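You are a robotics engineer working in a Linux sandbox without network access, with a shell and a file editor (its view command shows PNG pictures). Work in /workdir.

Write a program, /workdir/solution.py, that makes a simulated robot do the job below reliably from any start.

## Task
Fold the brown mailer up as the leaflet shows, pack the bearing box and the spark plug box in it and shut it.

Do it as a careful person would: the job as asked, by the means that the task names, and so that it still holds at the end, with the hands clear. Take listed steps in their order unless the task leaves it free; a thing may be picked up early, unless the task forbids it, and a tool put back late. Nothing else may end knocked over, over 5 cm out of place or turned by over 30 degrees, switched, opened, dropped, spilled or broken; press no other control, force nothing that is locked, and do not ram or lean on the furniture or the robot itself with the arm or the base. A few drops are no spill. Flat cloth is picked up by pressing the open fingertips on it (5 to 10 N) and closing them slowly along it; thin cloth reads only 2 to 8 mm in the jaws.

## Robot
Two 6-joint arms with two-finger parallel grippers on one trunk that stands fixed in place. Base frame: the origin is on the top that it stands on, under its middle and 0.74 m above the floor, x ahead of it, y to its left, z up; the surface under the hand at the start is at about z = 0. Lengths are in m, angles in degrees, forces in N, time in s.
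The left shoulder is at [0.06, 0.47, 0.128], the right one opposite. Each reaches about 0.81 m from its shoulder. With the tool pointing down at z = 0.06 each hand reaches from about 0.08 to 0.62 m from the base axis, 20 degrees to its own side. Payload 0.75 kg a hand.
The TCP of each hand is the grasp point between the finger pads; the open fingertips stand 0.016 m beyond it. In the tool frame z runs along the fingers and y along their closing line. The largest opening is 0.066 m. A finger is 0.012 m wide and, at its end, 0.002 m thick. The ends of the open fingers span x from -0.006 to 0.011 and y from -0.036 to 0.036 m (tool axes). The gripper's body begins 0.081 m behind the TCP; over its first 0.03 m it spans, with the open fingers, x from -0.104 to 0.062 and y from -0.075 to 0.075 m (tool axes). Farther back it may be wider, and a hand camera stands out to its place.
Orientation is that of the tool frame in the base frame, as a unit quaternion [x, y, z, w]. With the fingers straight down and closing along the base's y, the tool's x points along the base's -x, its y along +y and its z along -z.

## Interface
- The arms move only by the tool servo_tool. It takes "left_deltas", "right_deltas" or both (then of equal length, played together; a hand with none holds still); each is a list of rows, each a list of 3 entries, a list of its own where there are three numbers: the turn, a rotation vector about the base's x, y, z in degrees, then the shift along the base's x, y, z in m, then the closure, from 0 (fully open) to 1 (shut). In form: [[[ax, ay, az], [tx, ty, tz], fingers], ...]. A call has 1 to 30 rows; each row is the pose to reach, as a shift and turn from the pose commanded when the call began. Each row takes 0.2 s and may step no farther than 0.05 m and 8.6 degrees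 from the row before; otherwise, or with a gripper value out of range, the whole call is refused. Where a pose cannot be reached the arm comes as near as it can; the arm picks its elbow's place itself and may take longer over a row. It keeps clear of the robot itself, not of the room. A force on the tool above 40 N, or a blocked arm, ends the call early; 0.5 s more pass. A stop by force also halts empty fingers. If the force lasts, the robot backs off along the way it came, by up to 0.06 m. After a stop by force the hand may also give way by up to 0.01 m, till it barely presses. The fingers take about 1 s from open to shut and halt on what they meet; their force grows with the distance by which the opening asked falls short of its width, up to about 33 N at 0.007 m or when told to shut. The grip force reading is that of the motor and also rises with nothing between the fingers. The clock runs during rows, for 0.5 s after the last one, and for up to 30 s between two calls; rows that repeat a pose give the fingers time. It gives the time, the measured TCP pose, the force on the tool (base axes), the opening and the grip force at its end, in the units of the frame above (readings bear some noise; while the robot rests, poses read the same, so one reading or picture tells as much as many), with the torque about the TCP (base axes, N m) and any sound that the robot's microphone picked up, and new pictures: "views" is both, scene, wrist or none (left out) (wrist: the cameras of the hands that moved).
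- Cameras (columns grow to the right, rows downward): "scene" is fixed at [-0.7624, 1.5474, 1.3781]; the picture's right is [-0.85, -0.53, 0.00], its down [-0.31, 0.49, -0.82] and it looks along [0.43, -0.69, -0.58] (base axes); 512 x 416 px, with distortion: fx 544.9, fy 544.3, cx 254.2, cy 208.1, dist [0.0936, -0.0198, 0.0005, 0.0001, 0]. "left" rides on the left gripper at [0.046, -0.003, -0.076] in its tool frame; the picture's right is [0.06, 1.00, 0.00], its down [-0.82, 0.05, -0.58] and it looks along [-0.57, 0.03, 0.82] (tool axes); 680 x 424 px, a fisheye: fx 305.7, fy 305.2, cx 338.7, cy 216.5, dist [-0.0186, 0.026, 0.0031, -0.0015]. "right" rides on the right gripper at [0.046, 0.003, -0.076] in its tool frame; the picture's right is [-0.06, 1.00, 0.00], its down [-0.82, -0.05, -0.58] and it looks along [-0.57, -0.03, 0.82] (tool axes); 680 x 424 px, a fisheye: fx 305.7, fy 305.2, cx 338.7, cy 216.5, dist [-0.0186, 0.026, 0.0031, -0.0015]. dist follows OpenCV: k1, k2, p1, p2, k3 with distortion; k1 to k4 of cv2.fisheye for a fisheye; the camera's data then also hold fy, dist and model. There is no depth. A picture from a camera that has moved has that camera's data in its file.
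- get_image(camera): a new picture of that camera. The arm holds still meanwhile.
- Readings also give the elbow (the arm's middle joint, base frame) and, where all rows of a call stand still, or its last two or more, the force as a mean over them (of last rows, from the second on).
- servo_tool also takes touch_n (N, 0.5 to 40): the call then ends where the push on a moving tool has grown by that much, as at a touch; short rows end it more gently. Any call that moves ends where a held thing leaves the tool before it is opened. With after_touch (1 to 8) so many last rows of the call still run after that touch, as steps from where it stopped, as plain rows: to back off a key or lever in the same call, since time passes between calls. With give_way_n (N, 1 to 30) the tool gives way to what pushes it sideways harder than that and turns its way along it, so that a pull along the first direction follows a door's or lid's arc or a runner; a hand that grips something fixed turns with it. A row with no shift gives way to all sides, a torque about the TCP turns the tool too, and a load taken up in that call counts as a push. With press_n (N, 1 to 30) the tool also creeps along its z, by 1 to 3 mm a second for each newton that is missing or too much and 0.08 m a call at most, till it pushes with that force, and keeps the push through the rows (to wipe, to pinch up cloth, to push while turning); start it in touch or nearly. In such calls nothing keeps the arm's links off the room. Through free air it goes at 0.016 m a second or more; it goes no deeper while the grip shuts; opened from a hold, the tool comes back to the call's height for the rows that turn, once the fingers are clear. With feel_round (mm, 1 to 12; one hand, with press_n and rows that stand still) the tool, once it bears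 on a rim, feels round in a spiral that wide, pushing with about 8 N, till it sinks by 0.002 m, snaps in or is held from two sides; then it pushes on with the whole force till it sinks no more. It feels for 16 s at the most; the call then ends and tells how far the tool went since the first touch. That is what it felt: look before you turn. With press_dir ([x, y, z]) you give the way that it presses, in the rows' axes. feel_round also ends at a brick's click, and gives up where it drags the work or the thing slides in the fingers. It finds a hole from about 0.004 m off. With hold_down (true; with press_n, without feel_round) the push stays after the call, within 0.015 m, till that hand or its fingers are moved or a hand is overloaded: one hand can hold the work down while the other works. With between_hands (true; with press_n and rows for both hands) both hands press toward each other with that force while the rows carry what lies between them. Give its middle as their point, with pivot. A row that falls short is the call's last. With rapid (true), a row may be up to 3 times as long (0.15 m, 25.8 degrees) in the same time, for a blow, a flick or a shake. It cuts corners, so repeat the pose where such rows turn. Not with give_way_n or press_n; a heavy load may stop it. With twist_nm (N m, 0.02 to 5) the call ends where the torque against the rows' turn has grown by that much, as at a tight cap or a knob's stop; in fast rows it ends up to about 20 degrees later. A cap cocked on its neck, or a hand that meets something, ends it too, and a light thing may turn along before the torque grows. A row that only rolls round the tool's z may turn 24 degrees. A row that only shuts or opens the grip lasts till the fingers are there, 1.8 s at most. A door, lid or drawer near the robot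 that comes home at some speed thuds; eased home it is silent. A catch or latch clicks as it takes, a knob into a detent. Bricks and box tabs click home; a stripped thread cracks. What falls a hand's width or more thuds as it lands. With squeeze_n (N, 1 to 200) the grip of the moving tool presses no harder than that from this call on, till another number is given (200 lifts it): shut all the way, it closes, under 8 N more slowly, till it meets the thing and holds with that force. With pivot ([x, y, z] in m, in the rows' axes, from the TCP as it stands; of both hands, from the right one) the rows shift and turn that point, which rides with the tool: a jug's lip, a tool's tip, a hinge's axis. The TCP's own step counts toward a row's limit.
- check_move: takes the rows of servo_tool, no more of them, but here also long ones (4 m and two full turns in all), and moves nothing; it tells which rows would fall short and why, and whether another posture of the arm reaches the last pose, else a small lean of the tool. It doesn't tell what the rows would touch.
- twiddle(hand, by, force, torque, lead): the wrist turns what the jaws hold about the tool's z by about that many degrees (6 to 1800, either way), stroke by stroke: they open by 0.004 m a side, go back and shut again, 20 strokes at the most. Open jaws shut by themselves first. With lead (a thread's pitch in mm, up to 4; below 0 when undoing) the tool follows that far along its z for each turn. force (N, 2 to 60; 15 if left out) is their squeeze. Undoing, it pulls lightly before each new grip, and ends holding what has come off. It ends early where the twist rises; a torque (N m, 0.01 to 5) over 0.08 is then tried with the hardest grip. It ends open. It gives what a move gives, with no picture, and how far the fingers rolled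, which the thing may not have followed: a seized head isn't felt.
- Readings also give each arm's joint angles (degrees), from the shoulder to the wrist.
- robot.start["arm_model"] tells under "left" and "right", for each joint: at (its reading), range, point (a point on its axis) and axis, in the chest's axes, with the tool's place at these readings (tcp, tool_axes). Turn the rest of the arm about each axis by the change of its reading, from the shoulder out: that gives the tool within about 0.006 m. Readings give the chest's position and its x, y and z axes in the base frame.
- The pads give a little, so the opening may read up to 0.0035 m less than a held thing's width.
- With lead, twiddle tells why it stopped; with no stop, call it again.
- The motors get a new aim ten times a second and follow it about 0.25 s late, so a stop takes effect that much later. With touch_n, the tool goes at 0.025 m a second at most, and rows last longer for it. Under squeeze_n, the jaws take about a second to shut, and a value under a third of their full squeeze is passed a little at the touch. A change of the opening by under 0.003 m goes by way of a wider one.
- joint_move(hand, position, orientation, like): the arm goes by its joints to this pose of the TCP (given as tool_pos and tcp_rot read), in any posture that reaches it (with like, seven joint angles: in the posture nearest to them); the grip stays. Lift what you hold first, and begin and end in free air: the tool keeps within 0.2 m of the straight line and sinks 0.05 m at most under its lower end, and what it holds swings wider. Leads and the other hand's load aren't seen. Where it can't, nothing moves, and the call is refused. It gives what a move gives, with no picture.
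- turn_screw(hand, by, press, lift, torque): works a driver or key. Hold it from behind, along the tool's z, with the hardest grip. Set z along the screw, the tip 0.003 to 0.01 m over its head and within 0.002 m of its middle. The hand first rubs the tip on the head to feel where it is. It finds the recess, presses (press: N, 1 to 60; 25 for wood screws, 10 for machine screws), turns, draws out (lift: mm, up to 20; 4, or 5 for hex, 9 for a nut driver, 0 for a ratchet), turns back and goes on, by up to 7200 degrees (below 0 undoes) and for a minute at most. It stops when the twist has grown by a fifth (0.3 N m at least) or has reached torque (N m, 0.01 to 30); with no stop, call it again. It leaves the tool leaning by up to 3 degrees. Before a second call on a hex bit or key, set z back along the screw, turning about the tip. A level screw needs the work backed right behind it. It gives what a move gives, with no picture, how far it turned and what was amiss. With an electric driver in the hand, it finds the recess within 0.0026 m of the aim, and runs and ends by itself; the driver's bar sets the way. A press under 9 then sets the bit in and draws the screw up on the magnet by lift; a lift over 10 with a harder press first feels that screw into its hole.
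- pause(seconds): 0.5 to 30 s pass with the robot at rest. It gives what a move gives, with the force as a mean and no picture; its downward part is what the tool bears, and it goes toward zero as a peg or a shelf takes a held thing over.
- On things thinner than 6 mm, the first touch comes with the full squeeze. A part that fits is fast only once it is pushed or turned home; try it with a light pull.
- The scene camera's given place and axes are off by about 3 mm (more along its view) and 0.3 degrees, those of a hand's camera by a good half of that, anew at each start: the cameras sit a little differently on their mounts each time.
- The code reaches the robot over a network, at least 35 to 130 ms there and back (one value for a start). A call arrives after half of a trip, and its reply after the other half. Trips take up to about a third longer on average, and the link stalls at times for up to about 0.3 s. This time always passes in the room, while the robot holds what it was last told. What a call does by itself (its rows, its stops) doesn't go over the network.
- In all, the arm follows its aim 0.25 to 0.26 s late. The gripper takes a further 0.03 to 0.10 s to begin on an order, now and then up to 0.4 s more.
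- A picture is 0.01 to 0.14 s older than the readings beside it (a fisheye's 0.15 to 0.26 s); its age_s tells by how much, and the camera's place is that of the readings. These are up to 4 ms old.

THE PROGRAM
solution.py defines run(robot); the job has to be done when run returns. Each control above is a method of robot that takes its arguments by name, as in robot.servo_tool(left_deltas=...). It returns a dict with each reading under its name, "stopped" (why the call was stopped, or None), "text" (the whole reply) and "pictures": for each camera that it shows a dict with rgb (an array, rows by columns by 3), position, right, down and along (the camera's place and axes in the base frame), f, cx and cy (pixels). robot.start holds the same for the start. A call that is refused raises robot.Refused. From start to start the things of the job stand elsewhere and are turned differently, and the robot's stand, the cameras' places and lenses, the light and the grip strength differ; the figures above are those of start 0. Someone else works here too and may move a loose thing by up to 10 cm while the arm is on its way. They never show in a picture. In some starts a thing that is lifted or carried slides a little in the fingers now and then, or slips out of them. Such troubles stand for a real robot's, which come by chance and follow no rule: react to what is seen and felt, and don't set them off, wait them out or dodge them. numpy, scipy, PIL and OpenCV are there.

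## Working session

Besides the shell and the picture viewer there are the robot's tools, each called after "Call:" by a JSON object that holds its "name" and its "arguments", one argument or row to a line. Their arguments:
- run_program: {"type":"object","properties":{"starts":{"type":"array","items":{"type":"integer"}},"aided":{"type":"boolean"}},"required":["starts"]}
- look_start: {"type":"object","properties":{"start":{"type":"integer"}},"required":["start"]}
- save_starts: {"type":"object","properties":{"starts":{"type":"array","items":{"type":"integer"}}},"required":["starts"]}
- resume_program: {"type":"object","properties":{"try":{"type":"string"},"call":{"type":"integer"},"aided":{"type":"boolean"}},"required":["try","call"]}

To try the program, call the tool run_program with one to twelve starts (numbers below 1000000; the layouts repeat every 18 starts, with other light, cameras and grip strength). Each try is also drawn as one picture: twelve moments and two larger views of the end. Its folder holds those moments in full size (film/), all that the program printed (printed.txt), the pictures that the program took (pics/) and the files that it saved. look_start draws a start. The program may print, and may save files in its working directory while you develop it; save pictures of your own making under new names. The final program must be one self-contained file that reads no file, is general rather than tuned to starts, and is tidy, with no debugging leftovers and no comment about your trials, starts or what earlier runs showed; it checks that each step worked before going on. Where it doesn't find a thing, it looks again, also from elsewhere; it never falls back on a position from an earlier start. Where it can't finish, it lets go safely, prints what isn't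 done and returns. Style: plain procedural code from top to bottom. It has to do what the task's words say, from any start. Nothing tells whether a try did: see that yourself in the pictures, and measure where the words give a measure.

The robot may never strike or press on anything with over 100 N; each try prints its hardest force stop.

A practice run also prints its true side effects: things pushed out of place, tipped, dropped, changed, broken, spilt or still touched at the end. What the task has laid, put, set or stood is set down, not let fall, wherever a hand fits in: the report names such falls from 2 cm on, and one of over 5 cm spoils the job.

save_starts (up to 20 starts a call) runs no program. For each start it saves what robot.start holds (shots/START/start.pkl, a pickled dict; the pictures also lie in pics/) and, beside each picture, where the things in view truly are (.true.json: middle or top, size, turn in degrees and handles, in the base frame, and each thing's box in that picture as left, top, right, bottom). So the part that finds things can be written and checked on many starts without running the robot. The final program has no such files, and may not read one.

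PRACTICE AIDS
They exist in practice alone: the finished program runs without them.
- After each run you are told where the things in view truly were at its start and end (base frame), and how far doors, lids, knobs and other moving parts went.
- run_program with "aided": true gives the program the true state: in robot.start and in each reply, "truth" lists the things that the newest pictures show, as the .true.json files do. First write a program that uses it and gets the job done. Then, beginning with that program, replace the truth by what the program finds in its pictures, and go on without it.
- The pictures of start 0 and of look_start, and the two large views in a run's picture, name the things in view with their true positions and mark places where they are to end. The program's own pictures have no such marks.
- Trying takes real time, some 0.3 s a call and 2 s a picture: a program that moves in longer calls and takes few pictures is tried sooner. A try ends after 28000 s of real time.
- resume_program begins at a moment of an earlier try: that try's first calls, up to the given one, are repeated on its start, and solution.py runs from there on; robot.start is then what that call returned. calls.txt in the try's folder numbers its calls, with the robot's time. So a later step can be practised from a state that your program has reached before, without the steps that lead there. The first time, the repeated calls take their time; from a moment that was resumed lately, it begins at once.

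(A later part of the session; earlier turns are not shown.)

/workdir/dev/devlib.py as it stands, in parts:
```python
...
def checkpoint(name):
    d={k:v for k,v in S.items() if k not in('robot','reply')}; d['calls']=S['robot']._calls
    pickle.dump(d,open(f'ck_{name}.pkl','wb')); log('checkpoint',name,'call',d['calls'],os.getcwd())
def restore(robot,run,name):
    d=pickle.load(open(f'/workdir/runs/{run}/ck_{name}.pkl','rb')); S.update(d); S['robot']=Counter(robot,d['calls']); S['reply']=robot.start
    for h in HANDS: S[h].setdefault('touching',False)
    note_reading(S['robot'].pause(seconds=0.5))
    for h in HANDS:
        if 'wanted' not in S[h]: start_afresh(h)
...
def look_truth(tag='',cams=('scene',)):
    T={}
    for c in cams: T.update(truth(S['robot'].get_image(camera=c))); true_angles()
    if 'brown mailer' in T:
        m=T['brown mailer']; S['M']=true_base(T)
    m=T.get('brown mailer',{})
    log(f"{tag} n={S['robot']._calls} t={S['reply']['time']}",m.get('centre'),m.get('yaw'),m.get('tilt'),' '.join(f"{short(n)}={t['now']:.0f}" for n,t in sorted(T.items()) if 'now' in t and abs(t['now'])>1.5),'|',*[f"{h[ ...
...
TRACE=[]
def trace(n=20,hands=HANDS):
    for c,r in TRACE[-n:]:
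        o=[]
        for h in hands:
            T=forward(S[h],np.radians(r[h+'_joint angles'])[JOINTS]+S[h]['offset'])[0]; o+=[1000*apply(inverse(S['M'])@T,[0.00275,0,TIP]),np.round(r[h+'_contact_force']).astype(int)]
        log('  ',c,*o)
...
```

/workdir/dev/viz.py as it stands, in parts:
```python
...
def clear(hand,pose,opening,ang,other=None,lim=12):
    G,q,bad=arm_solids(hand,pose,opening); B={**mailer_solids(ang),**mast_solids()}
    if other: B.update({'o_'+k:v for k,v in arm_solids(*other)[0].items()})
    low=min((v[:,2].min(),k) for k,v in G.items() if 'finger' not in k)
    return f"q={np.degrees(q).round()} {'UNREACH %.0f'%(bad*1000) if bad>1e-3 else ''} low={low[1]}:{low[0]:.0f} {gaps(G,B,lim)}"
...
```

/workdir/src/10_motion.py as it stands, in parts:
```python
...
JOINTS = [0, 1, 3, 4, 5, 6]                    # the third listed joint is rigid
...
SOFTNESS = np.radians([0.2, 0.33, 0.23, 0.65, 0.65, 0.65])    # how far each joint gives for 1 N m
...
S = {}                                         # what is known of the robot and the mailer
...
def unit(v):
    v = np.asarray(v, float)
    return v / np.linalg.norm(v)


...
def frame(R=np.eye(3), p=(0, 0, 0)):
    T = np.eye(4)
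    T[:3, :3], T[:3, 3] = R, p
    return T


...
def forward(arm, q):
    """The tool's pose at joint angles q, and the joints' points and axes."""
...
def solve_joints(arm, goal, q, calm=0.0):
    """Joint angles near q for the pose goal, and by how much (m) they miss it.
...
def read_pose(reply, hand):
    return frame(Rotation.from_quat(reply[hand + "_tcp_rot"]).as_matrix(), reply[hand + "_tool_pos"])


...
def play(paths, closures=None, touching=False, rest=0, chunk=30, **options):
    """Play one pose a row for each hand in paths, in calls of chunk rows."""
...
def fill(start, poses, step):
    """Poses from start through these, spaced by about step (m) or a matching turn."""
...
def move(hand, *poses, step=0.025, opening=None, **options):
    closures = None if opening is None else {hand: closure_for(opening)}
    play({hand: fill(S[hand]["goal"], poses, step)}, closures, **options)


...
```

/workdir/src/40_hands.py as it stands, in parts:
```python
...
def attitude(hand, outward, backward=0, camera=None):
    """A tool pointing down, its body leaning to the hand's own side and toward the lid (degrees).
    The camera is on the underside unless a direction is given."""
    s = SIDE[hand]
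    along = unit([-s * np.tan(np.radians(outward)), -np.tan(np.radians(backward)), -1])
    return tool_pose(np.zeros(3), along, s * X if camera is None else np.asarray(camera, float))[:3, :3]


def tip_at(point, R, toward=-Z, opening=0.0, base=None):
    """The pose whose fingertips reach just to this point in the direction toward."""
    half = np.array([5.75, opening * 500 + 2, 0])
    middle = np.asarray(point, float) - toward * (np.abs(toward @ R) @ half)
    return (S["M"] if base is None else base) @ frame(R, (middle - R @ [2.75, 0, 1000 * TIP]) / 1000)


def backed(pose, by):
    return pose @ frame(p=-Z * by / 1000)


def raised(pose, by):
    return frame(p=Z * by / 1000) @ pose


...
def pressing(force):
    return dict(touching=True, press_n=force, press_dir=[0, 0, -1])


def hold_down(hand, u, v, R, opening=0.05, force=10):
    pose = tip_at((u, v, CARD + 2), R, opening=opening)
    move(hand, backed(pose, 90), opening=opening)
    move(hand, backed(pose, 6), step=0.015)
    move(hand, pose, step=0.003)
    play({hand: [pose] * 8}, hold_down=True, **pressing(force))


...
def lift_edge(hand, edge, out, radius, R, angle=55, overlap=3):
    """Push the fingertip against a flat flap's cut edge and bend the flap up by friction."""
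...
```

```bash
cd /workdir && cat src/20_mailer.py src/40_hands.py src/50_job.py && cat dev/devlib.py dev/exp.py dev/main.py dev/b.sh
```

```text
# ---------------------------------------------------------------- the mailer's shape
# Mailer frame (mm): origin under the middle of the base, u (x) to its right, v (y) toward the lid.

CARD = 3.0
SIDE = {"left": -1, "right": 1}


def mirrored(half):
    return half + [(-u, v) for u, v in half[::-1] if u]


def list_panels():
    """name: (parent, a point on the crease, the way out from the crease, outline when flat)."""
    panels = {
        "base": (None, (0, 0), (1, 0), mirrored([(93.3, -56.5), (93.3, 56.5)])),
        "front wall": ("base", (0, -56.5), (0, -1),
                       mirrored([(0, -109.5), (7, -112.5), (10, -119.5), (90, -119.5), (90, -56.5)])),
        "back wall": ("base", (0, 56.5), (0, 1), mirrored([(90, 56.5), (90, 119.6)])),
        "lid": ("back wall", (0, 119.6), (0, 1), mirrored([(82.1, 119.6), (82.1, 229.2)])),
        "tuck flap": ("lid", (0, 229.2), (0, 1),
                      mirrored([(77.5, 229.2), (77.5, 266), (75, 276), (68, 283), (58, 285.8)]))}
    ear = [(90, 59.5), (142.5, 60), (142.5, 101), (115.5, 116), (90, 117.5)]
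    wing = [(82.1, 121), (86, 121), (95, 124), (108, 133), (122, 149), (136.5, 171), (136.5, 203), (82.1, 222)]
    inner = [(163.2, 54), (224.5, 51), (224.5, 41), (227, 39), (227, 21), (224.5, 19)]
    for side, s in SIDE.items():
        for name, parent, crease, outline in (
                ("front ear", "front wall", 90, [(u, -v) for u, v in ear]),
                ("back ear", "back wall", 90, ear),
                ("lid wing", "lid", 82.1, wing),
                ("outer wall", "base", 93.3, [(93.3, -58), (156.3, -58), (156.3, 58), (93.3, 58)]),
                ("wall top", side + " outer wall", 156.3, [(156.3, -55), (163.2, -54), (163.2, 54), (156.3, 55)]),
                ("inner wall", side + " wall top", 163.2, [(u, -v) for u, v in inner] + inner[::-1])):
            panels[side + " " + name] = (parent, (s * crease, 0), (s, 0), [(s * u, v) for u, v in outline][::s])
    return panels


PANELS = list_panels()


def panel_frames(angles):
    """For each panel, the move (mm) from its place in the flat blank to its place at these angles (degrees)."""
    frames = {}
    for name, (parent, point, out, _) in PANELS.items():
        axis = np.array([out[1], -out[0], 0.0])
        bend = hinge(axis, np.array([*point, CARD / 2]), np.radians(angles.get(name, 0)))
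        frames[name] = frames[parent] @ bend if parent else np.eye(4)
    return frames


# ---------------------------------------------------------------- moves about the mailer (mm, mailer frame)

def other(hand):
    return HANDS[hand == "left"]


def attitude(hand, outward, backward=0, camera=None):
    """A tool pointing down, its body leaning to the hand's own side and toward the lid (degrees).
    The camera is on the underside unless a direction is given."""
    s = SIDE[hand]
    along = unit([-s * np.tan(np.radians(outward)), -np.tan(np.radians(backward)), -1])
    return tool_pose(np.zeros(3), along, s * X if camera is None else np.asarray(camera, float))[:3, :3]


def tip_at(point, R, toward=-Z, opening=0.0, base=None):
    """The pose whose fingertips reach just to this point in the direction toward."""
    half = np.array([5.75, opening * 500 + 2, 0])
    middle = np.asarray(point, float) - toward * (np.abs(toward @ R) @ half)
    return (S["M"] if base is None else base) @ frame(R, (middle - R @ [2.75, 0, 1000 * TIP]) / 1000)


def backed(pose, by):
    return pose @ frame(p=-Z * by / 1000)


def raised(pose, by):
    return frame(p=Z * by / 1000) @ pose


def fingertips(hand):
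    return 1000 * apply(inverse(S["M"]) @ where(hand), [0.00275, 0, TIP])


def arc(crease, out, up, radius, angle):
    """A point on the outer face of a flap that stands at this angle, and the way to push it on."""
    c, s = np.cos(np.radians(angle)), np.sin(np.radians(angle))
    push = up * c - out * s
    return np.asarray(crease, float) + radius * (out * c + up * s) - push * CARD / 2, push


def sweep(crease, out, up, radius, first, last, R):
    poses = []
    for angle in np.linspace(first, last, int(abs(last - first) / 5) + 2):
        point, push = arc(crease, out, up, radius, angle)
        poses.append(tip_at(point, R, push))
    return poses


def pressing(force):
    return dict(touching=True, press_n=force, press_dir=[0, 0, -1])


def hold_down(hand, u, v, R, opening=0.05, force=10):
    pose = tip_at((u, v, CARD + 2), R, opening=opening)
    move(hand, backed(pose, 90), opening=opening)
    move(hand, backed(pose, 6), step=0.015)
    move(hand, pose, step=0.003)
    play({hand: [pose] * 8}, hold_down=True, **pressing(force))


def let_go(hand, by=90):
    pose = raised(S[hand]["goal"], 14)
    move(hand, pose, step=0.007)
    move(hand, backed(pose, by), step=0.02)


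def lift_edge(hand, edge, out, radius, R, angle=55, overlap=3):
    """Push the fingertip against a flat flap's cut edge and bend the flap up by friction."""
    edge = np.array([*edge, 0.0])
    beside = tip_at(edge + out * 9 + Z * 3, R)
    move(hand, backed(beside, 60), opening=0)
    move(hand, raised(beside, 5), step=0.012)
    move(hand, beside, step=0.003)
    play({hand: [beside] * 4}, **pressing(1))
    bench = 3 + 1000 * miss(hand)[2]
    move(hand, raised(beside, 3), step=0.003)
    crease = edge - out * radius + Z * (bench + 1.0)
    move(hand, tip_at(crease + out * (radius + 7), R), step=0.002)
    settle(hand, 0.0008)
    path = [tip_at(crease + (radius - overlap + 2) * (out * np.cos(a) + Z * np.sin(a)), R)
            for a in np.radians(np.linspace(0, angle, 14))]
    move(hand, path[0], step=0.002)
    move(hand, *path[1:], step=0.005, rest=6)
    away = frame(p=S["M"][:3, :3] @ out * 0.04) @ path[-1]
    move(hand, away, step=0.008)


# ---------------------------------------------------------------- moving the flat blank

MIDDLE = np.array([0, 0.04, 0])
SIDE_SPOTS = [((-190, 0), (190, 0))]
DRAG_SPOTS = SIDE_SPOTS + [((s * u, v), (-s * 118, -85)) for s in (-1, 1) for u, v in ((118, 85), (108, 180), (40, 258))]
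DRAG_SPOTS += [((s * 40, 258), (s * 45, -92)) for s in (-1, 1)]


def facing_away(x):
    """The mailer on the robot's middle line at x, with its lid away from the robot."""
    return frame(turn(-Z * np.pi / 2), (x, 0, 0))


def off_by(goal):
    return (np.linalg.norm(apply(goal, MIDDLE) - apply(S["M"], MIDDLE)),
            turn_vector(goal[:3, :3] @ S["M"][:3, :3].T)[2])


def may_press(hand, point):
    return -SIDE[hand] * point[1] > 0.08 and -0.02 < point[0] < 0.33 and np.hypot(*point[:2]) > 0.14


def slide_blank(goal, pairs):
    """One stroke toward goal, with a fingertip of each hand pressed on an outer panel."""
    distance, angle = off_by(goal)
    steps = [(t, 0) for t in np.linspace(0, 1, int(distance / 0.008) + 2)]
    steps += [(1, t) for t in np.linspace(0, 1, int(abs(angle) / 0.04) + 2)]
    begin, end = apply(S["M"], MIDDLE), apply(goal, MIDDLE)
    way = []
    for shift, swing in steps:
        R = turn(Z * angle * swing * 1.1) @ S["M"][:3, :3]
        way.append(frame(R, begin + (end - begin) * shift * 1.1 - R @ MIDDLE))
    best = (0, None)
    for pair in pairs:
        spots = sorted((np.array([*spot, 0]) / 1000 for spot in pair), key=lambda spot: -apply(way[0], spot)[1])
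        tracks = {hand: [apply(T, spot) for T in way] for hand, spot in zip(HANDS, spots)}
        fine = [all(may_press(hand, tracks[hand][k]) for hand in HANDS) for k in range(len(way))]
        best = max(best, ((fine + [False]).index(False), tracks), key=lambda option: option[0])
    count, tracks = best
    if count < 2:
        raise Failed("the blank lies where the hands cannot move it")

    def go(rows, height, step, **options):
        paths = {}
        for hand in HANDS:
            R = attitude(hand, 20, 0, (SIDE[hand], -1, 0))
            poses = [tip_at(Z * height, R, base=frame(goal[:3, :3], tracks[hand][k])) for k in rows]
            paths[hand] = fill(S[hand]["goal"], poses, step)
        play(paths, dict.fromkeys(HANDS, 1.0), **options)

    go([0], 60, 0.025)
    go([0], 11, 0.012)
    go([0], 5, 0.003)
    go([0] * 5 + list(range(count)), 5, 0.02, **pressing(3))
    go([count - 1], 20, 0.007)
    go([count - 1], 60, 0.02)

# ---------------------------------------------------------------- DEV
import pickle, os, sys, time
np.set_printoptions(suppress=True, linewidth=200, precision=1)
def log(*a):
    with open('log.txt','a') as f: print(*a,file=f)
def truth(reply=None):
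    return {t['name'].replace('brown mailer ',''):t for t in (reply or S['reply']).get('truth',[])}
def short(n): return ''.join(w[0] for w in n.split()) if ' ' in n else n
def true_base(T=None):
    T=T or truth(); m=T['brown mailer']; return frame(turn(Z*np.radians(m['yaw'])),np.array(m['centre'])*[1,1,0])
def report(tag=''):
    T=truth(); m=T.get('brown mailer',{})
    log(f"{tag} n={S['robot']._calls} t={S['reply']['time']}",m.get('centre'),m.get('yaw'),m.get('tilt'),' '.join(f"{short(n)}={t['now']:.0f}" for n,t in sorted(T.items()) if 'now' in t and abs(t['now'])>1.5),'|',*[f"{h[0]}:{miss(h)*1000}" for h in HANDS],S['reply'].get('sound',''))
class Counter:
    def __init__(s,r,n): s._r=r; s._calls=n; s.start=r.start; s.Refused=r.Refused
    def __getattr__(s,k):
        f=getattr(s._r,k)
        def g(**kw):
            out=f(**kw); s._calls+=1
            ALL.append((s._calls,k,kw,{a:b for a,b in out.items() if a not in('pictures','truth')}))
            if k=='servo_tool': TRACE.append((s._calls,out))
            if 'truth' in out: S['truth']=out['truth']
            SOUND.extend(f'{k}:{v}' for k,v in out.items() if 'sound' in k or 'heard' in k)
            return out
        return g
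def checkpoint(name):
    d={k:v for k,v in S.items() if k not in('robot','reply')}; d['calls']=S['robot']._calls
    pickle.dump(d,open(f'ck_{name}.pkl','wb')); log('checkpoint',name,'call',d['calls'],os.getcwd())
def restore(robot,run,name):
    d=pickle.load(open(f'/workdir/runs/{run}/ck_{name}.pkl','rb')); S.update(d); S['robot']=Counter(robot,d['calls']); S['reply']=robot.start
    for h in HANDS: S[h].setdefault('touching',False)
    note_reading(S['robot'].pause(seconds=0.5))
    for h in HANDS:
        if 'wanted' not in S[h]: start_afresh(h)
def mm(*p): return np.array(p,float)/1000
def lean(deg,toward):
    a=np.radians(deg); return unit(toward)*np.sin(a)-Z*np.cos(a)
def P(p,along,cam,grasp=(0,0,TIP)): return S['M']@tool_pose(mm(*p),along,np.array(cam,float),grasp)
def snap(*c):
    for n in c or ('scene',): S['robot'].get_image(camera=n)
def park(hand):
    s=1 if hand=='left' else -1
    up=S[hand]['goal'].copy(); up[2,3]=max(up[2,3],0.14)
    move(hand,up,tool_pose(np.array([0.22,s*0.24,0.15]),[0,-s*0.2,-1],np.array([-1.,s,0])))
def wait(t): note_reading(S['robot'].pause(seconds=t))
def low_tip(along,cam,opening):
    T=tool_pose(np.zeros(3),along,np.array(cam,float)); s=-np.sign(T[2,1])
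    return (0.0025,s*(opening/2+0.0005),TIP)
def true_angles():
    A=S.setdefault('tang',{})
    for t in S.get('truth',[]):
        if 'now' in t: A[t['name'].replace('brown mailer ','')]=t['now']
    return A
def keep(tag):
    "record state for later drawing"
    K=S.setdefault('_keep',[]) if False else KEEP
    K.append(dict(tag=tag,M=S['M'].copy(),ang=dict(true_angles()),arms={h:dict(S[h]) for h in HANDS})); pickle.dump(K,open('keep.pkl','wb'))
KEEP=[]
def look_truth(tag='',cams=('scene',)):
    T={}
    for c in cams: T.update(truth(S['robot'].get_image(camera=c))); true_angles()
    if 'brown mailer' in T:
        m=T['brown mailer']; S['M']=true_base(T)
    m=T.get('brown mailer',{})
    log(f"{tag} n={S['robot']._calls} t={S['reply']['time']}",m.get('centre'),m.get('yaw'),m.get('tilt'),' '.join(f"{short(n)}={t['now']:.0f}" for n,t in sorted(T.items()) if 'now' in t and abs(t['now'])>1.5),'|',*[f"{h[0]}:{miss(h)*1000}" for h in HANDS],*SOUND); SOUND.clear(); keep(tag)
SOUND=[]
TRACE=[]
def trace(n=20,hands=HANDS):
    for c,r in TRACE[-n:]:
        o=[]
        for h in hands:
            T=forward(S[h],np.radians(r[h+'_joint angles'])[JOINTS]+S[h]['offset'])[0]; o+=[1000*apply(inverse(S['M'])@T,[0.00275,0,TIP]),np.round(r[h+'_contact_force']).astype(int)]
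        log('  ',c,*o)
ALL=[]
def run(robot):
    restore(robot,'023_start7','a'); look_truth('start')
    hold_down('left',-45,-35,attitude('left',30)); look_truth('held')
    R=attitude('right',14,0,-Y); TRACE.clear()
    lift_edge('right',(136.5,177),X,54,R); trace(20,['right']); A=look_truth('lifted',('scene','right'))
    checkpoint('b')
    if true_angles().get('right lid wing',0)<8: return
    R=attitude('right',45,0,-Y)
    move('right',tip_at((175,180,40),R)); move('right',tip_at((146,180,4),R),step=0.008); move('right',tip_at((126,180,4),R),step=0.004); look_truth('under')
    def at(t,u,r=124): return tip_at((u,56.5+r*np.cos(np.radians(t)),4+r*np.sin(np.radians(t))),R)
    for t0,t1 in ((0,20),(20,45),(45,70),(70,95)):
        move('right',*[at(t,126-t*0.3) for t in range(t0+5,t1+1,5)],step=0.008); look_truth(f'up{t1}')
    wait(10)
    move('right',*[at(t,100) for t in range(90,39,-5)],at(40,170),step=0.012); look_truth('rel'); checkpoint('c')

_run=run
def run(robot):
    import traceback
    try: _run(robot)
    except Exception:
        log(''.join(l for l in traceback.format_exc().splitlines(True) if not l.strip().startswith(('~','^')))[-900:])
        try: look_truth('crash')
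        except Exception: pass
    pickle.dump((ALL,{h:S[h] for h in HANDS}),open('all.pkl','wb'))
#!/bin/bash
cd /workdir; cat src/*.py dev/devlib.py ${1:-dev/exp.py} dev/main.py > solution.py; python3 -m py_compile solution.py
```

```bash
cd /workdir && cat dev/viz.py dev/off.py dev/k.py dev/l.sh dev/p.sh dev/cam.py && ls runs/024_start7 runs/024_start7/* && cat runs/024_start7/log.txt
```

```text
# DEV: clearance + drawing (mm, mailer frame)
from scipy.spatial import ConvexHull
def _box(x,y,z): return np.array([(a,b,c) for a in x for b in y for c in z],float)
def grip_parts(o):
    P_={}
    for s in (1,-1):
        f=np.concatenate([_box(x,[s*(o/2+y[0]),s*(o/2+y[1])],[z]) for z,x,y in ((16,(-3,8.5),(0,2)),(-20,(-17,15),(3.5,19)),(-45,(-26,22),(6,25)))])
        P_['finger%+d'%s]=f; P_['root%+d'%s]=_box((-26,27),(s*(o/2+6),s*(o/2+25)),(-36,-81))
    P_.update(rail=_box((-28,25),(-75,75),(-102,-81)),motor=_box((-40,15),(-30,30),(-135,-95)),bracket=_box((-112,-40),(-22,22),(-135,-97)),cam=_box((25,62),(-13,13),(-93,-73)),wrist=_box((-38,38),(-38,38),(-225,-135)))
    return P_
def to_mm(T):
    T=inverse(S['M'])@T; T[:3,3]*=1000; return T
def _rod(a,b,r):
    z=unit(b-a); x=unit(np.cross(z,[0.3,0.2,1])); y=np.cross(z,x)
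    return np.array([p+r*(np.cos(t)*x+np.sin(t)*y) for p in (a,b) for t in np.arange(8)*np.pi/4])
def arm_solids(hand,pose=None,opening=None):
    arm=S[hand]; q=arm['q']+arm['offset']; bad=0
    if pose is not None: q,bad=solve_joints(arm,pose,q)
    T,pts,_=forward(arm,q); o=(arm['opening'] if opening is None else opening)*1000
    G={k:apply(to_mm(T),v) for k,v in grip_parts(o).items()}; pts=apply(inverse(S['M']),pts)*1000
    G['forearm']=_rod(pts[2],pts[4],28)
    return G,q,bad
def mailer_solids(ang):
    F=panel_frames(ang); return {n:apply(F[n],[(u,v,z) for z in (0,3) for u,v in PANELS[n][3]]) for n in PANELS}
def mast_solids():
    f=lambda p:apply(inverse(S['M']),p)*1000
    return {'mastfoot':_rod(f([0,0,0.004]),f([0,0,0.09]),48),'mast':_rod(f([0,0,0.09]),f([-0.08,0,0.5]),30)}
def _hull(P_):
    h=ConvexHull(P_); E=set()
    for i,(s,nb) in enumerate(zip(h.simplices,h.neighbors)):
        for k in range(3):
            if h.equations[i,:3]@h.equations[nb[k],:3]<0.9999: E.add(tuple(sorted(np.delete(s,k))))
    pts=np.concatenate([np.linspace(P_[a],P_[b],int(np.linalg.norm(P_[a]-P_[b])/4)+2) for a,b in E])
    return h,pts,E
def gaps(A,B,lim=15):
    HA={k:_hull(v) for k,v in A.items()}; HB={k:_hull(v) for k,v in B.items()}; out={}
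    sd=lambda h,p:(p@h.equations[:,:3].T+h.equations[:,3]).max(1).min()
    for b,(hb,pb,_) in HB.items():
        d,a=min((min(sd(ha,pb),sd(hb,pa)),a) for a,(ha,pa,_) in HA.items())
        if d<lim: out[b]=f'{a}:{d:.0f}'
    return out
def clear(hand,pose,opening,ang,other=None,lim=12):
    G,q,bad=arm_solids(hand,pose,opening); B={**mailer_solids(ang),**mast_solids()}
    if other: B.update({'o_'+k:v for k,v in arm_solids(*other)[0].items()})
    low=min((v[:,2].min(),k) for k,v in G.items() if 'finger' not in k)
    return f"q={np.degrees(q).round()} {'UNREACH %.0f'%(bad*1000) if bad>1e-3 else ''} low={low[1]}:{low[0]:.0f} {gaps(G,B,lim)}"
def draw(groups,views=((0,0),(90,0),(-35,35)),size=420,span=420,centre=(0,20,90),label=''):
    ims=[]
    for az,el in views:
        a,e=np.radians([az,el]); r=np.array([np.cos(a),np.sin(a),0]); f=np.array([-np.sin(a)*np.cos(e),np.cos(a)*np.cos(e),-np.sin(e)]); up=np.cross(r,f)
        im=np.full((size,size,3),245,np.uint8); zb=np.full((size,size),1e9); k=size/span; yy,xx=np.mgrid[:size,:size]
        pr=lambda p:np.c_[(p-centre)@r*k+size/2,size/2-(p-centre)@up*k,(p-centre)@f]
        for G,col in groups:
            for P_ in G.values():
                h=ConvexHull(P_); Q=pr(P_)
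                for s,eq in zip(h.simplices,h.equations):
                    if eq[:3]@f>-1e-3: continue
                    m=np.zeros((size,size),np.uint8); cv2.fillConvexPoly(m,(Q[s,:2]*16).astype(np.int32),1,8,4); m=m>0
                    c=np.linalg.lstsq(np.c_[Q[s,:2],np.ones(3)],Q[s,2],rcond=None)[0]; z=np.clip(c[0]*xx[m]+c[1]*yy[m]+c[2],Q[s,2].min(),Q[s,2].max())
                    w=z<zb[m]; Y_,X_=yy[m][w],xx[m][w]; zb[Y_,X_]=z[w]; im[Y_,X_]=np.array(col)*(0.6+0.4*abs(eq[:3]@unit([0.3,-0.5,0.8])))
        edge=(np.abs(cv2.Laplacian(np.minimum(zb,900),cv2.CV_64F))>5); im[edge]=im[edge]//2
        if el==0: y=int(size/2+centre[2]*k); im[y,:]=(0,120,0)
        ims.append(im)
    im=np.hstack(ims); cv2.putText(im,label,(4,14),0,0.5,(0,0,200)); return im
def picture(ang,L=(None,None),R=(None,None),**kw):
    return draw([(mailer_solids(ang),(110,170,225)),(arm_solids('left',*L)[0],(220,150,150)),(arm_solids('right',*R)[0],(150,150,220)),(mast_solids(),(170,170,170))],**kw)
# offline environment: from off import *
import glob
for f in sorted(glob.glob('/workdir/src/*.py'))+['/workdir/dev/devlib.py','/workdir/dev/viz.py']: exec(compile(open(f).read(),f,'exec'))
class _R: start=pickle.load(open('/workdir/shots/3/start.pkl','rb'))
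set_up_arms(_R); S['M']=frame(turn(-Z*np.pi/2),[0.17,0,0])
def lastrun(): return sorted(glob.glob('/workdir/runs/*'))[-1]
# draw kept states: k.py cols idx...
from off import *
K=pickle.load(open(lastrun()+'/keep.pkl','rb')); ims=[]
for i in sys.argv[2:]:
    k=K[int(i)] if i.lstrip('-').isdigit() else [k for k in K if k['tag']==i][-1]; S.update(k['arms']); S['M']=k['M']
    ims.append(picture(k['ang'],label=k['tag'],size=330))
    for h in HANDS: print(k['tag'],h,clear(h,None,None,k['ang'],('left' if h=='right' else 'right',),5))
c=int(sys.argv[1]); ims+=[ims[0]*0]*(-len(ims)%c)
cv2.imwrite('/workdir/view/a.png',np.vstack([np.hstack(ims[i:i+c]) for i in range(0,len(ims),c)]))
#!/bin/bash
cd /workdir; d=runs/$(ls runs | tail -1); echo $d; tail -${1:-60} $d/log.txt | cut -c1-260
#!/bin/bash
# last N pictures of the last run
cd /workdir; d=runs/$(ls runs | tail -1); python3 dev/mont.py view/a.png ${2:-2} ${3:-1} $(ls $d/pics/*${4}.png | tail -${1:-4})
import numpy as np, cv2, json, pickle
from scipy.spatial.transform import Rotation as Rot
def loadpic(path):
    p=json.load(open(path[:-4]+'.json')); 
    for k in ['position','right','down','along','dist']: p[k]=np.array(p[k],float)
    p['rgb']=cv2.imread(path)[:,:,::-1].copy(); return p
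def camT(p):
    T=np.eye(4); R=np.stack([p['right'],p['down'],p['along']],1); U,_,V=np.linalg.svd(R); T[:3,:3]=U@V; T[:3,3]=p['position']; return T
def projc(p,X):
    d=p['dist']
    if p['model']=='fisheye':
        r=np.hypot(X[...,0],X[...,1])+1e-12; t=np.arctan2(r,X[...,2]); t2=t*t
        s=t*(1+t2*(d[0]+t2*(d[1]+t2*(d[2]+t2*d[3]))))/r
        x,y=X[...,0]*s,X[...,1]*s
    else:
        a,b=X[...,0]/X[...,2],X[...,1]/X[...,2]; r2=a*a+b*b; k=1+r2*(d[0]+r2*(d[1]+r2*d[4]))
        x=a*k+2*d[2]*a*b+d[3]*(r2+2*a*a); y=b*k+d[2]*(r2+2*b*b)+2*d[3]*a*b
    return np.stack([p['f']*x+p['cx'],p['fy']*y+p['cy']],-1)
def proj(p,X,T=None):
    T=camT(p) if T is None else T
    return projc(p,(X-T[:3,3])@T[:3,:3])
def truth(s):
    T={}
    for c in ['scene','left','right']:
        for t in json.load(open(f'/workdir/shots/{s}/pics/000_{c}.true.json'))['things']: T[t['name']]=t
    return T
REF={'back wall':(0,88.2),'front wall':(0,-87.7),'left back ear':(-115,86.6),'right back ear':(115,86.6),'left front ear':(-115,-86.6),'right front ear':(115,-86.6),'left inner wall':(-194.15,0),'right inner wall':(194.15,0),'left outer wall':(-125,0),'right outer wall':(125,0),'left wall top':(-159.9,0),'right wall top':(159.9,0),'lid':(0,174.7),'left lid wing':(-105.4,174.8),'right lid wing':(105.4,174.8),'tuck flap':(0,257.5)}
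def flatpose(T):
    A=[(0,0)];B=[T['brown mailer']['centre'][:2]]
    for n,v in REF.items():
        if 'brown mailer '+n in T: A.append(v);B.append(T['brown mailer '+n]['centre'][:2])
    A=np.array(A)/1000;B=np.array(B);a=A-A.mean(0);b=B-B.mean(0)
    th=np.arctan2((a[:,0]*b[:,1]-a[:,1]*b[:,0]).sum(),(a*b).sum())
    M=np.eye(4);M[:3,:3]=Rot.from_euler('z',th).as_matrix();M[:2,3]=B.mean(0)-M[:2,:2]@A.mean(0);return M
def rectify(p,M,T=None,z=0.003,res=0.0005,ur=(-.24,.24),vr=(-.135,.3)):
    u=np.arange(ur[0],ur[1],res);v=np.arange(vr[1],vr[0],-res);U,V=np.meshgrid(u,v)
    X=np.stack([U,V,U*0+z],-1)@M[:3,:3].T+M[:3,3]
    q=proj(p,X,T).astype(np.float32)
    return cv2.remap(p['rgb'],q[...,0],q[...,1],cv2.INTER_CUBIC)
def unproj(p,q):
    q=np.atleast_2d(np.array(q,float)); K=np.array([[p['f'],0,p['cx']],[0,p['fy'],p['cy']],[0,0,1]])
    x=(q[:,0]-p['cx'])/p['f'];y=(q[:,1]-p['cy'])/p['fy'];rd=np.hypot(x,y);t=rd.copy();d=p['dist']
    for _ in range(20): t2=t*t; t=rd/(1+t2*(d[0]+t2*(d[1]+t2*(d[2]+t2*d[3]))))
    return np.c_[x/rd*np.sin(t),y/rd*np.sin(t),np.cos(t)]
runs/024_start7/all.pkl
runs/024_start7/calls.txt
runs/024_start7/ck_b.pkl
runs/024_start7/film.png
runs/024_start7/keep.pkl
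runs/024_start7/log.txt
runs/024_start7/printed.txt
runs/024_start7/solution.py

runs/024_start7:
all.pkl
calls.txt
ck_b.pkl
film
film.png
keep.pkl
log.txt
pics
printed.txt
solution.py

runs/024_start7/film:
00_68s.png
01_82s.png
02_88s.png
03_102s.png
04_117s.png
05_124s.png
06_140s.png
07_143s.png
08_153s.png
09_162s.png
10_173s.png
11_176s.png

runs/024_start7/pics:
103_scene.json
103_scene.png
105_scene.json
105_scene.png
111_scene.json
111_scene.png
126_scene.json
126_scene.png
127_right.json
127_right.png
start n=80 t=143.9 [0.152, 0.003, 0.002] -91.0 0  | l:[-2.7  1.4  0.1] r:[ 0.3 -0.8 -1.4]
held n=85 t=152.8 [0.153, 0.0, 0.002] -91.0 0  | l:[ 2.3 -4.7 -2.7] r:[ 0.7 -0.3 -0.5]
   86 [161.3 173.2  58.1] [-5 -4 -2]
   87 [147.2 175.7   5.9] [-5 -5  0]
   88 [146.8 175.9   3.8] [-6 -4 -2]
   89 [145.3 176.4   4.1] [-2 -2  5]
   90 [145.  176.6   4.5] [1 0 2]
   91 [143.3 178.1   4.9] [-4 -4 -1]
   92 [143.9 176.6   3.6] [7 5 1]
   93 [141.9 178.2   6.8] [3 2 1]
   94 [143.7 176.7   4.6] [4 3 0]
   95 [135.8 177.9   7.9] [-4 -1 -1]
   96 [113.2 175.5  44.3] [ 0 -1 -1]
   97 [153.  178.2  45.1] [ 4  3 -2]
lifted n=99 t=175.3 [0.153, 0.0, 0.002] -91.0 0  | l:[ 2.4 -5.1 -2.6] r:[ 1.2 -0.2 -3.6]
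checkpoint b call 99 /workdir/runs/024_start7
```

View /workdir/start0/pics/000_scene.png

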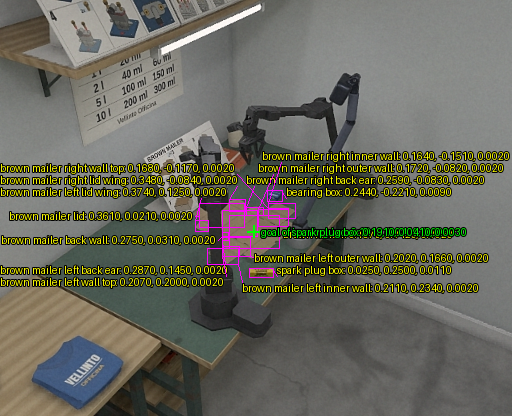

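```bash
cd /workdir && python3 - <<'E'
s=open('src/40_hands.py').read()
i=s.index('def lift_edge')
s=s[:i]+'''def lift_edge(hand, edge, out, radius, R, angle=55, overlap=3, force=1.5):
    """Slide the fingertip along the bench against a flat flap's cut edge and bend the flap up by friction."""
    edge = np.array([*edge, 5.0])
    beside = tip_at(edge + out * 10, R)
    move(hand, backed(beside, 50), opening=0)
    move(hand, raised(beside, 5), step=0.012)
    move(hand, beside, step=0.003)
    crease = edge - out * radius
    path = [tip_at(crease + (radius - overlap + 2) * (out * np.cos(a) + Z * np.sin(a)), R)
            for a in np.radians(np.linspace(0, angle, 14))]
    play({hand: [beside] * 5 + fill(beside, path[:1], 0.002)}, **pressing(force))
    move(hand, *path[1:], step=0.005, touching=True)


def step_away(hand, way, by=40):
    move(hand, frame(p=S["M"][:3, :3] @ unit(way) * by / 1000) @ S[hand]["goal"], step=0.008)
'''
open('src/40_hands.py','w').write(s)
E
cat > dev/exp.py <<'E'
def run(robot):
    restore(robot,'023_start7','a'); look_truth('start')
    hold_down('left',-40,160,attitude('left',30)); look_truth('held')
    for ln,ov,ang in ((14,3,15),(14,1,15),(14,5,15),(30,3,15),(30,5,15),(20,4,55)):
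        R=attitude('right',ln,0,-Y); TRACE.clear()
        lift_edge('right',(136.5,177),X,54,R,ang,ov); trace(3,['right']); look_truth(f'lifted {ln} {ov} {ang}')
        step_away('right',X+Z*0.3,25); look_truth('  free')
    checkpoint('b')
E
dev/b.sh
```

```text
(no output)
```

Call:
{"name": "resume_program", "arguments": {
  "try": "runs/023_start7",
  "call": 78,
  "aided": true
}}

```text
start 7: the program ran to its end; ended at 234 s after 55 calls; force stops 0; side effects: mailer lid is still touched; picture: runs/025_start7/film.png
truly, at the start (base frame, m): brown mailer middle [0.175, 0.055, 0.002], turned 107.0 degrees; bearing box middle [0.296, 0.347, 0.009], turned -43.0 degrees; brown mailer inside top [0.171, 0.053, 0.003], turned 107.0 degrees; spark plug box middle [0.167, -0.367, 0.011], turned 121.0 degrees; brown mailer left front ear middle [0.291, -0.03, 0.002], turned to -0.0 degrees (shut 90.0, open 0.0); brown mailer left wall top middle [0.222, -0.098, 0.002], turned to 0.0 degrees (shut 90.0, open 0.0); brown mailer left inner wall middle [0.232, -0.131, 0.002], turned to 0.0 degrees (shut 90.0, open 0.0); brown mailer left outer wall middle [0.211, -0.065, 0.002], turned to -0.0 degrees (shut 90.0, open 0.0); brown mailer right front ear middle [0.224, 0.19, 0.002], turned to -0.0 degrees (shut 90.0, open 0.0); brown mailer front wall middle [0.259, 0.08, 0.002], turned to 0.0 degrees (shut 90.0, open 0.0); brown mailer left back ear middle [0.126, -0.081, 0.002], turned to 0.0 degrees (shut 90.0, open 0.0); brown mailer right wall top middle [0.128, 0.207, 0.002], turned to 0.0 degrees (shut 90.0, open 0.0); brown mailer right outer wall middle [0.138, 0.174, 0.002], turned to -0.0 degrees (shut 90.0, open 0.0); brown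 mailer right inner wall middle [0.118, 0.24, 0.002], turned to 0.0 degrees (shut 90.0, open 0.0); brown mailer back wall middle [0.09, 0.029, 0.002], turned to -0.0 degrees (shut 90.0, open 0.0); brown mailer left lid wing middle [0.038, -0.097, 0.002], turned to 0.0 degrees (shut 90.0, open 0.0)
truly, at the end (base frame, m): brown mailer middle [0.155, -0.003, 0.002], turned -90.0 degrees; bearing box middle [0.296, 0.347, 0.009], turned -43.0 degrees; brown mailer inside top [0.159, -0.003, 0.003], turned -90.0 degrees; spark plug box middle [0.167, -0.367, 0.011], turned 121.0 degrees; brown mailer lid middle [0.329, -0.004, 0.002], turned to 0.1 degrees (shut 90.0, open 0.0); brown mailer right lid wing middle [0.329, -0.108, 0.01], turned to 20.1 degrees (shut 90.0, open 0.0); brown mailer left lid wing middle [0.331, 0.101, 0.002], turned to 0.3 degrees (shut 90.0, open 0.0); brown mailer back wall middle [0.243, -0.003, 0.002], turned to -0.1 degrees (shut 90.0, open 0.0); brown mailer left back ear middle [0.243, 0.112, 0.002], turned to 0.3 degrees (shut 90.0, open 0.0); brown mailer right back ear middle [0.241, -0.118, 0.002], turned to 0.2 degrees (shut 90.0, open 0.0); brown mailer tuck flap middle [0.412, -0.004, 0.002], turned to 0.2 degrees (shut 90.0, open 0.0); brown mailer left outer wall middle [0.156, 0.122, 0.002], turned to 0.0 degrees (shut 90.0, open 0.0); brown mailer right outer wall middle [0.154, -0.128, 0.002], turned to 0.0 degrees (shut 90.0, open 0.0); brown mailer right wall top middle [0.154, -0.162, 0.002], turned to -0.1 degrees (shut 90.0, open 0.0); brown mailer right inner wall middle [0.154, -0.197, 0.002], turned to 0.1 degrees (shut 90.0, open 0.0); brown mailer left wall top middle [0.156, 0.157, 0.002], turned to -0.1 degrees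 (shut 90.0, open 0.0)
truly, parts that move: brown mailer left front ear turns from 90 (shut) to 0 (open) degrees: -0 at the start, -0 to -0 on the way, 0 at the end; brown mailer left wall top turns from 90 (shut) to 0 (open) degrees: 0 at the start, -0.1 to 0 on the way, -0.1 at the end; brown mailer left inner wall turns from 90 (shut) to 0 (open) degrees: 0 at the start, 0 to 0.1 on the way, 0.1 at the end; brown mailer left outer wall turns from 90 (shut) to 0 (open) degrees: -0 at the start, -0 to -0 on the way, 0 at the end; brown mailer right front ear turns from 90 (shut) to 0 (open) degrees: -0 at the start, -0 to 0.3 on the way, 0.3 at the end; brown mailer front wall turns from 90 (shut) to 0 (open) degrees: 0 at the start, 0 to 0 on the way, 0 at the end; brown mailer left back ear turns from 90 (shut) to 0 (open) degrees: 0 at the start, 0 to 0.3 on the way, 0.3 at the end; brown mailer right wall top turns from 90 (shut) to 0 (open) degrees: 0 at the start, -0.1 to 0 on the way, -0.1 at the end
```

```bash
cd /workdir && dev/l.sh
```

```text
runs/025_start7
start n=80 t=143.9 [0.152, 0.003, 0.002] -91.0 0  | l:[-2.7  1.4  0.1] r:[ 0.3 -0.8 -1.3]
held n=85 t=152.9 [0.153, 0.0, 0.002] -92.0 0  | l:[ 2.7 -3.9 -2.7] r:[ 0.7 -0.3 -0.5]
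   88 [148.5 175.1   3.3] [-4 -4 -2]
   89 [136.4 175.1  -1.6] [-7 -5  0]
   90 [135.  174.8   5.4] [ 1  1 -2]
lifted 14 3 15 n=91 t=165.4 [0.153, 0.0, 0.002] -92.0 0  | l:[ 3.  -4.1 -2.5] r:[ -2.3  -1.1 -13.5]
  free n=93 t=167.3 [0.153, 0.0, 0.002] -92.0 0  | l:[ 3.  -4.1 -2.5] r:[ -2.3   0.  -12.4]
   96 [146.7 175.8   5.3] [-4 -4 -1]
   97 [140.  175.1  -1.9] [-10  -9   1]
   98 [138.2 175.5   5.6] [ 5  3 -3]
lifted 14 1 15 n=99 t=178.4 [0.153, 0.0, 0.002] -92.0 0  | l:[ 3.  -4.2 -2.5] r:[ -1.6  -2.3 -13.7]
  free n=101 t=180.3 [0.153, 0.0, 0.002] -92.0 0  | l:[ 3.  -4.2 -2.5] r:[ -2.6  -1.4 -13.2]
   104 [147.9 176.4   3.9] [-2 -1  0]
   105 [136.5 177.2  -1.9] [-3 -8  2]
   106 [132.5 175.1   5.7] [ 4  5 -2]
lifted 14 5 15 n=107 t=192.1 [0.153, 0.0, 0.002] -92.0 0  | l:[ 3.  -4.2 -2.5] r:[ -1.5  -0.9 -12.8]
  free n=109 t=194.0 [0.153, 0.0, 0.002] -92.0 0  | l:[ 3.  -4.2 -2.5] r:[ -2.8   0.9 -12.4]
   112 [148.7 175.    4. ] [-7 -5  0]
   113 [136.9 176.9  -1.8] [-2 -4  2]
   114 [133.2 174.4   8.2] [ 4  4 -3]
lifted 30 3 15 n=115 t=205.6 [0.153, 0.0, 0.002] -92.0 0  | l:[ 3.  -4.2 -2.9] r:[ -2.4   0.4 -11.3]
  free n=117 t=207.4 [0.153, 0.0, 0.002] -92.0 0  | l:[ 3.  -4.2 -2.9] r:[ -2.2   1.9 -11.1]
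   120 [148.6 175.    3.6] [-3 -4  0]
   121 [136.7 178.7  -1.7] [-2 -7  1]
   122 [131.1 176.2   8.5] [ 8  5 -2]
lifted 30 5 15 n=123 t=219.0 [0.154, -0.001, 0.002] -91.0 0  | l:[ 3.1 -4.1 -2.9] r:[ -0.6   0.6 -10.7]
  free n=125 t=220.8 [0.154, -0.001, 0.002] -91.0 0  | l:[ 3.1 -4.2 -2.9] r:[ -0.4   1.1 -10.2]
   128 [146.4 177.2   6.3] [-3 -3 -1]
   129 [138.7 176.6  -2. ] [-10 -10   0]
   130 [120.2 180.1  35.9] [ 3 -8  4]
lifted 20 4 55 n=131 t=232.2 [0.155, -0.003, 0.002] -90.0 0 rlw=48 | l:[ 4.2 -3.8 -2.9] r:[  3.3  -8.2 -12.3]
  free n=133 t=234.1 [0.155, -0.003, 0.002] -90.0 0 rlw=20 | l:[ 4.2 -3.8 -2.9] r:[ -1.1  -0.2 -12.9]
checkpoint b call 133 /workdir/runs/025_start7
```

```bash
cd /workdir && python3 - <<'E'
import pickle
A,_=pickle.load(open('runs/025_start7/all.pkl','rb'))
for c,k,kw,o in A:
    if c in (85,89,90): print(c,k,{a:b for a,b in kw.items() if 'deltas' not in a},o['text'],sep='\n')
E
grep -o '"name": "brown mailer right lid wing"[^}]*' runs/025_start7/pics/*.json | head -3; ls runs/025_start7/pics
```

```text
85
get_image
{'camera': 'scene'}
taken
89
servo_tool
{'views': 'none', 'press_n': 1.5, 'press_dir': [0, 0, -1]}
time: 161.8
left_tool_pos: [0.3121, 0.0417, 0.0182]
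left_tcp_rot: [0.678, 0.688, -0.195, 0.172]
left_contact_force: [-1.6, 5.3, 13.6]
left_still pressing with: 10
left_wrist_torque: [0.06, 0.39, -0.04]
left_opening: 0.05
left_finger_force: 0.4
left_joint angles: [51.9, 24.9, 0.0, 102.8, 35.9, 34.1, -64.3]
left_elbow: [0.1712, 0.3281, 0.3749]
right_tool_pos: [0.3263, -0.1483, 0.0221]
right_tcp_rot: [0.082, 0.985, 0.152, -0.021]
right_contact_force: [-7.4, -5.4, -0.4]
right_wrist_torque: [0.15, -0.34, -0.06]
right_opening: 0.0
right_finger_force: 23.4
right_joint angles: [44.1, 16.2, 0.0, 112.4, 20.3, 41.4, 39.5]
right_elbow: [0.1609, -0.3718, 0.4002]
right joints allow a turn about the tool's z of: [130.0, -210.0]
chest position: [-0.0002, 0.0, 0.1278]
chest axes: [[1.0, 0.0, 0.0001], [0.0, 1.0, 0.0], [-0.0001, 0.0, 1.0]]
90
servo_tool
{'views': 'none'}
time: 165.4
left_tool_pos: [0.3122, 0.0417, 0.0182]
left_tcp_rot: [0.678, 0.688, -0.194, 0.172]
left_contact_force: [-2.3, 3.1, 13.9]
left_still pressing with: 10
left_wrist_torque: [0.04, 0.39, -0.11]
left_opening: 0.05
left_finger_force: 1.1
left_joint angles: [51.9, 24.9, 0.0, 102.8, 35.9, 34.1, -64.2]
left_elbow: [0.1712, 0.3281, 0.3749]
right_tool_pos: [0.3253, -0.1461, 0.0295]
right_tcp_rot: [0.084, 0.985, 0.147, -0.025]
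right_contact_force: [0.6, 0.7, -1.5]
right_wrist_torque: [-0.15, 0.17, 0.05]
right_opening: 0.0
right_finger_force: 23.7
right_joint angles: [44.4, 15.8, 0.0, 111.2, 19.3, 43.5, 41.2]
right_elbow: [0.1589, -0.3731, 0.4009]
right joints allow a turn about the tool's z of: [130.0, -210.0]
chest position: [-0.0002, 0.0, 0.1278]
chest axes: [[1.0, 0.0, 0.0001], [0.0, 1.0, 0.0], [-0.0001, 0.0, 1.0]]
104_scene.json
104_scene.png
106_scene.json
106_scene.png
112_scene.json
112_scene.png
119_scene.json
119_scene.png
121_scene.json
121_scene.png
128_scene.json
128_scene.png
130_scene.json
130_scene.png
137_scene.json
137_scene.png
139_scene.json
139_scene.png
146_scene.json
146_scene.png
148_scene.json
148_scene.png
155_scene.json
155_scene.png
157_scene.json
157_scene.png
163_scene.json
163_scene.png
165_scene.json
165_scene.png
```

```bash
cd /workdir/dev && cat > t9.py <<'E'
from off import *
A,arms=pickle.load(open('/workdir/runs/025_start7/all.pkl','rb')); S.update(arms)
def est(o,h):
    arm=S[h]; q=np.radians(o[h+'_joint angles'])[JOINTS]; q=(q+solve_joints(arm,read_pose(o,h),q)[0])/2
    _,points,axes=forward(arm,q); t=np.cross(axes,points[4]-points)@o[h+'_contact_force']; t[3:]=axes[3:]@o[h+'_wrist_torque']
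    return forward(arm,q-SOFTNESS*t)[0],forward(arm,q)[0],np.degrees(SOFTNESS*t)
prev=None
for c,k,kw,o in A:
    if k!='servo_tool' or 'right_deltas' not in kw: continue
    T,Q,d=est(o,'right')
    if prev is not None:
        print(c,'P' if 'press_n' in kw else ' ',len(kw['right_deltas']),(T[:3,3]-prev[:3,3]-kw['right_deltas'][-1][1])*1000,(T[:3,3]-Q[:3,3])*1000,np.round(d,2).tolist())
    prev=T
E
python3 t9.py
```

```text
87   6 [ 1.3  0.5 -0.9] [2.  1.9 2.3] [0.0, -0.03, 0.55, 0.04, -0.23, 0.02]
88   4 [-0.8 -0.5  0.5] [1.2 1.4 2.5] [-0.01, 0.14, 0.35, 0.04, -0.22, 0.01]
89 P 13 [ 0.  -0.1 -6.5] [1.4 0.9 0.4] [0.1, -0.2, 0.41, -0.04, -0.24, -0.03]
90   15 [-0.8 -0.2 -5. ] [0.9 0.7 1.9] [0.01, 0.22, 0.04, -0.01, 0.15, 0.0]
92   6 [0.9 1.2 3.9] [1.7 0.9 4.6] [0.09, 0.52, 0.2, -0.03, -0.11, -0.02]
94   4 [ 0.5 -0.5 -2.4] [0.2 0.6 2.8] [-0.06, 0.45, -0.08, -0.02, 0.21, -0.02]
95   6 [-0.6 -0.1  2.2] [1.1 0.4 1. ] [0.08, -0.02, 0.26, 0.03, -0.2, 0.02]
96   4 [-0.1  0.7  1. ] [0.9 0.9 1.2] [0.02, -0.03, 0.32, 0.02, -0.24, -0.0]
97 P 12 [-0.  -1.  -8.3] [ 1.4  1.5 -1.2] [0.01, -0.5, 0.5, -0.03, -0.11, -0.03]
98   15 [-0.9 -0.3 -2.2] [0.1 1.  3.2] [-0.1, 0.5, -0.1, -0.0, 0.2, 0.0]
100   6 [-0.7  0.   1.3] [0.3 0.2 3.8] [0.03, 0.61, -0.08, -0.06, -0.05, -0.04]
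102   4 [ 1.3  1.8 -0.8] [0.3 0.9 3.4] [-0.06, 0.39, 0.14, 0.01, -0.09, 0.01]
103   6 [ 0.5 -0.9  3.9] [1.6 1.4 1.7] [0.03, -0.06, 0.45, 0.02, -0.22, 0.0]
104   4 [-0.3 -1.3 -1.3] [0.3 0.2 0.3] [0.01, -0.03, 0.11, 0.02, -0.1, 0.02]
105 P 14 [-0.6 -1.  -9.3] [-0.6  2.1 -2.1] [-0.27, -0.46, 0.24, -0.06, 0.15, -0.04]
106   15 [ 0.2  0.1 -0.4] [ 0.8 -0.1  3.1] [0.08, 0.49, -0.13, -0.04, 0.12, -0.04]
108   6 [-1.1  2.3  0.8] [0.9 0.5 3.5] [0.05, 0.45, 0.07, -0.05, -0.07, -0.01]
110   5 [ 2.6 -0.6  3. ] [0.3 0.2 3.5] [0.08, 0.47, 0.07, -0.06, -0.24, -0.04]
111   6 [-0.8 -1.2 -1.6] [0.7 0.3 0.3] [-0.01, -0.02, 0.09, 0.04, 0.07, 0.02]
112   4 [ 0.2 -0.  -0.5] [2.2 1.6 1.3] [0.03, -0.14, 0.46, -0.04, -0.05, -0.03]
113 P 13 [ 0.5 -1.1 -8.9] [ 0.1  0.8 -1.3] [-0.14, -0.26, 0.12, 0.05, 0.16, 0.04]
114   15 [-1.5  1.5  0.1] [ 0.6 -0.   2.4] [-0.0, 0.43, -0.14, -0.08, 0.24, -0.06]
116   6 [-0.8  1.1 -0.7] [-0.4 -0.2  1.5] [0.0, 0.32, -0.15, -0.04, -0.01, -0.03]
118   4 [ 1.9 -0.2  2.4] [1.3 0.8 4.7] [0.04, 0.53, 0.22, 0.01, -0.12, 0.02]
119   6 [-0.7  0.2  1.1] [-0.2  0.4  0.4] [-0.1, 0.08, -0.02, 0.01, 0.1, 0.01]
120   4 [-1.1 -0.7 -2.1] [0.8 1.3 0.3] [-0.11, -0.14, 0.25, -0.01, 0.07, 0.0]
121 P 14 [ 2.2 -1.4 -8.3] [ 0.   2.1 -0.8] [-0.31, -0.27, 0.24, 0.03, 0.25, 0.02]
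122   15 [-2.9  1.5 -0.5] [-0.8 -0.4  1.8] [-0.09, 0.48, -0.34, -0.04, 0.23, -0.03]
124   6 [1.3 0.9 1.2] [0.3 0.  2.6] [0.08, 0.37, -0.01, -0.05, -0.16, -0.04]
126   4 [ 1.  -1.1  0.9] [0.8 1.1 4. ] [-0.07, 0.5, 0.09, 0.01, 0.1, 0.0]
127   6 [-1.4 -0.3 -0.2] [-0.5  0.3 -1.3] [-0.07, -0.19, 0.0, -0.02, 0.05, -0.01]
128   4 [0.8 1.2 2. ] [0.6 1.  1.3] [-0.03, 0.02, 0.26, 0.05, -0.16, 0.04]
129 P 13 [ 1.4 -1.8 -7.3] [1.4 2.5 0.2] [-0.1, -0.38, 0.64, 0.02, -0.22, 0.01]
130   15 [ -1.4  -3.6 -10.6] [-3.4  2.5 -5.5] [-0.61, -0.69, -0.11, 0.02, 0.42, -0.01]
132   6 [-0.5  4.8  8.2] [ 0.  -0.4  3.1] [0.07, 0.51, -0.12, -0.05, -0.07, -0.02]
```

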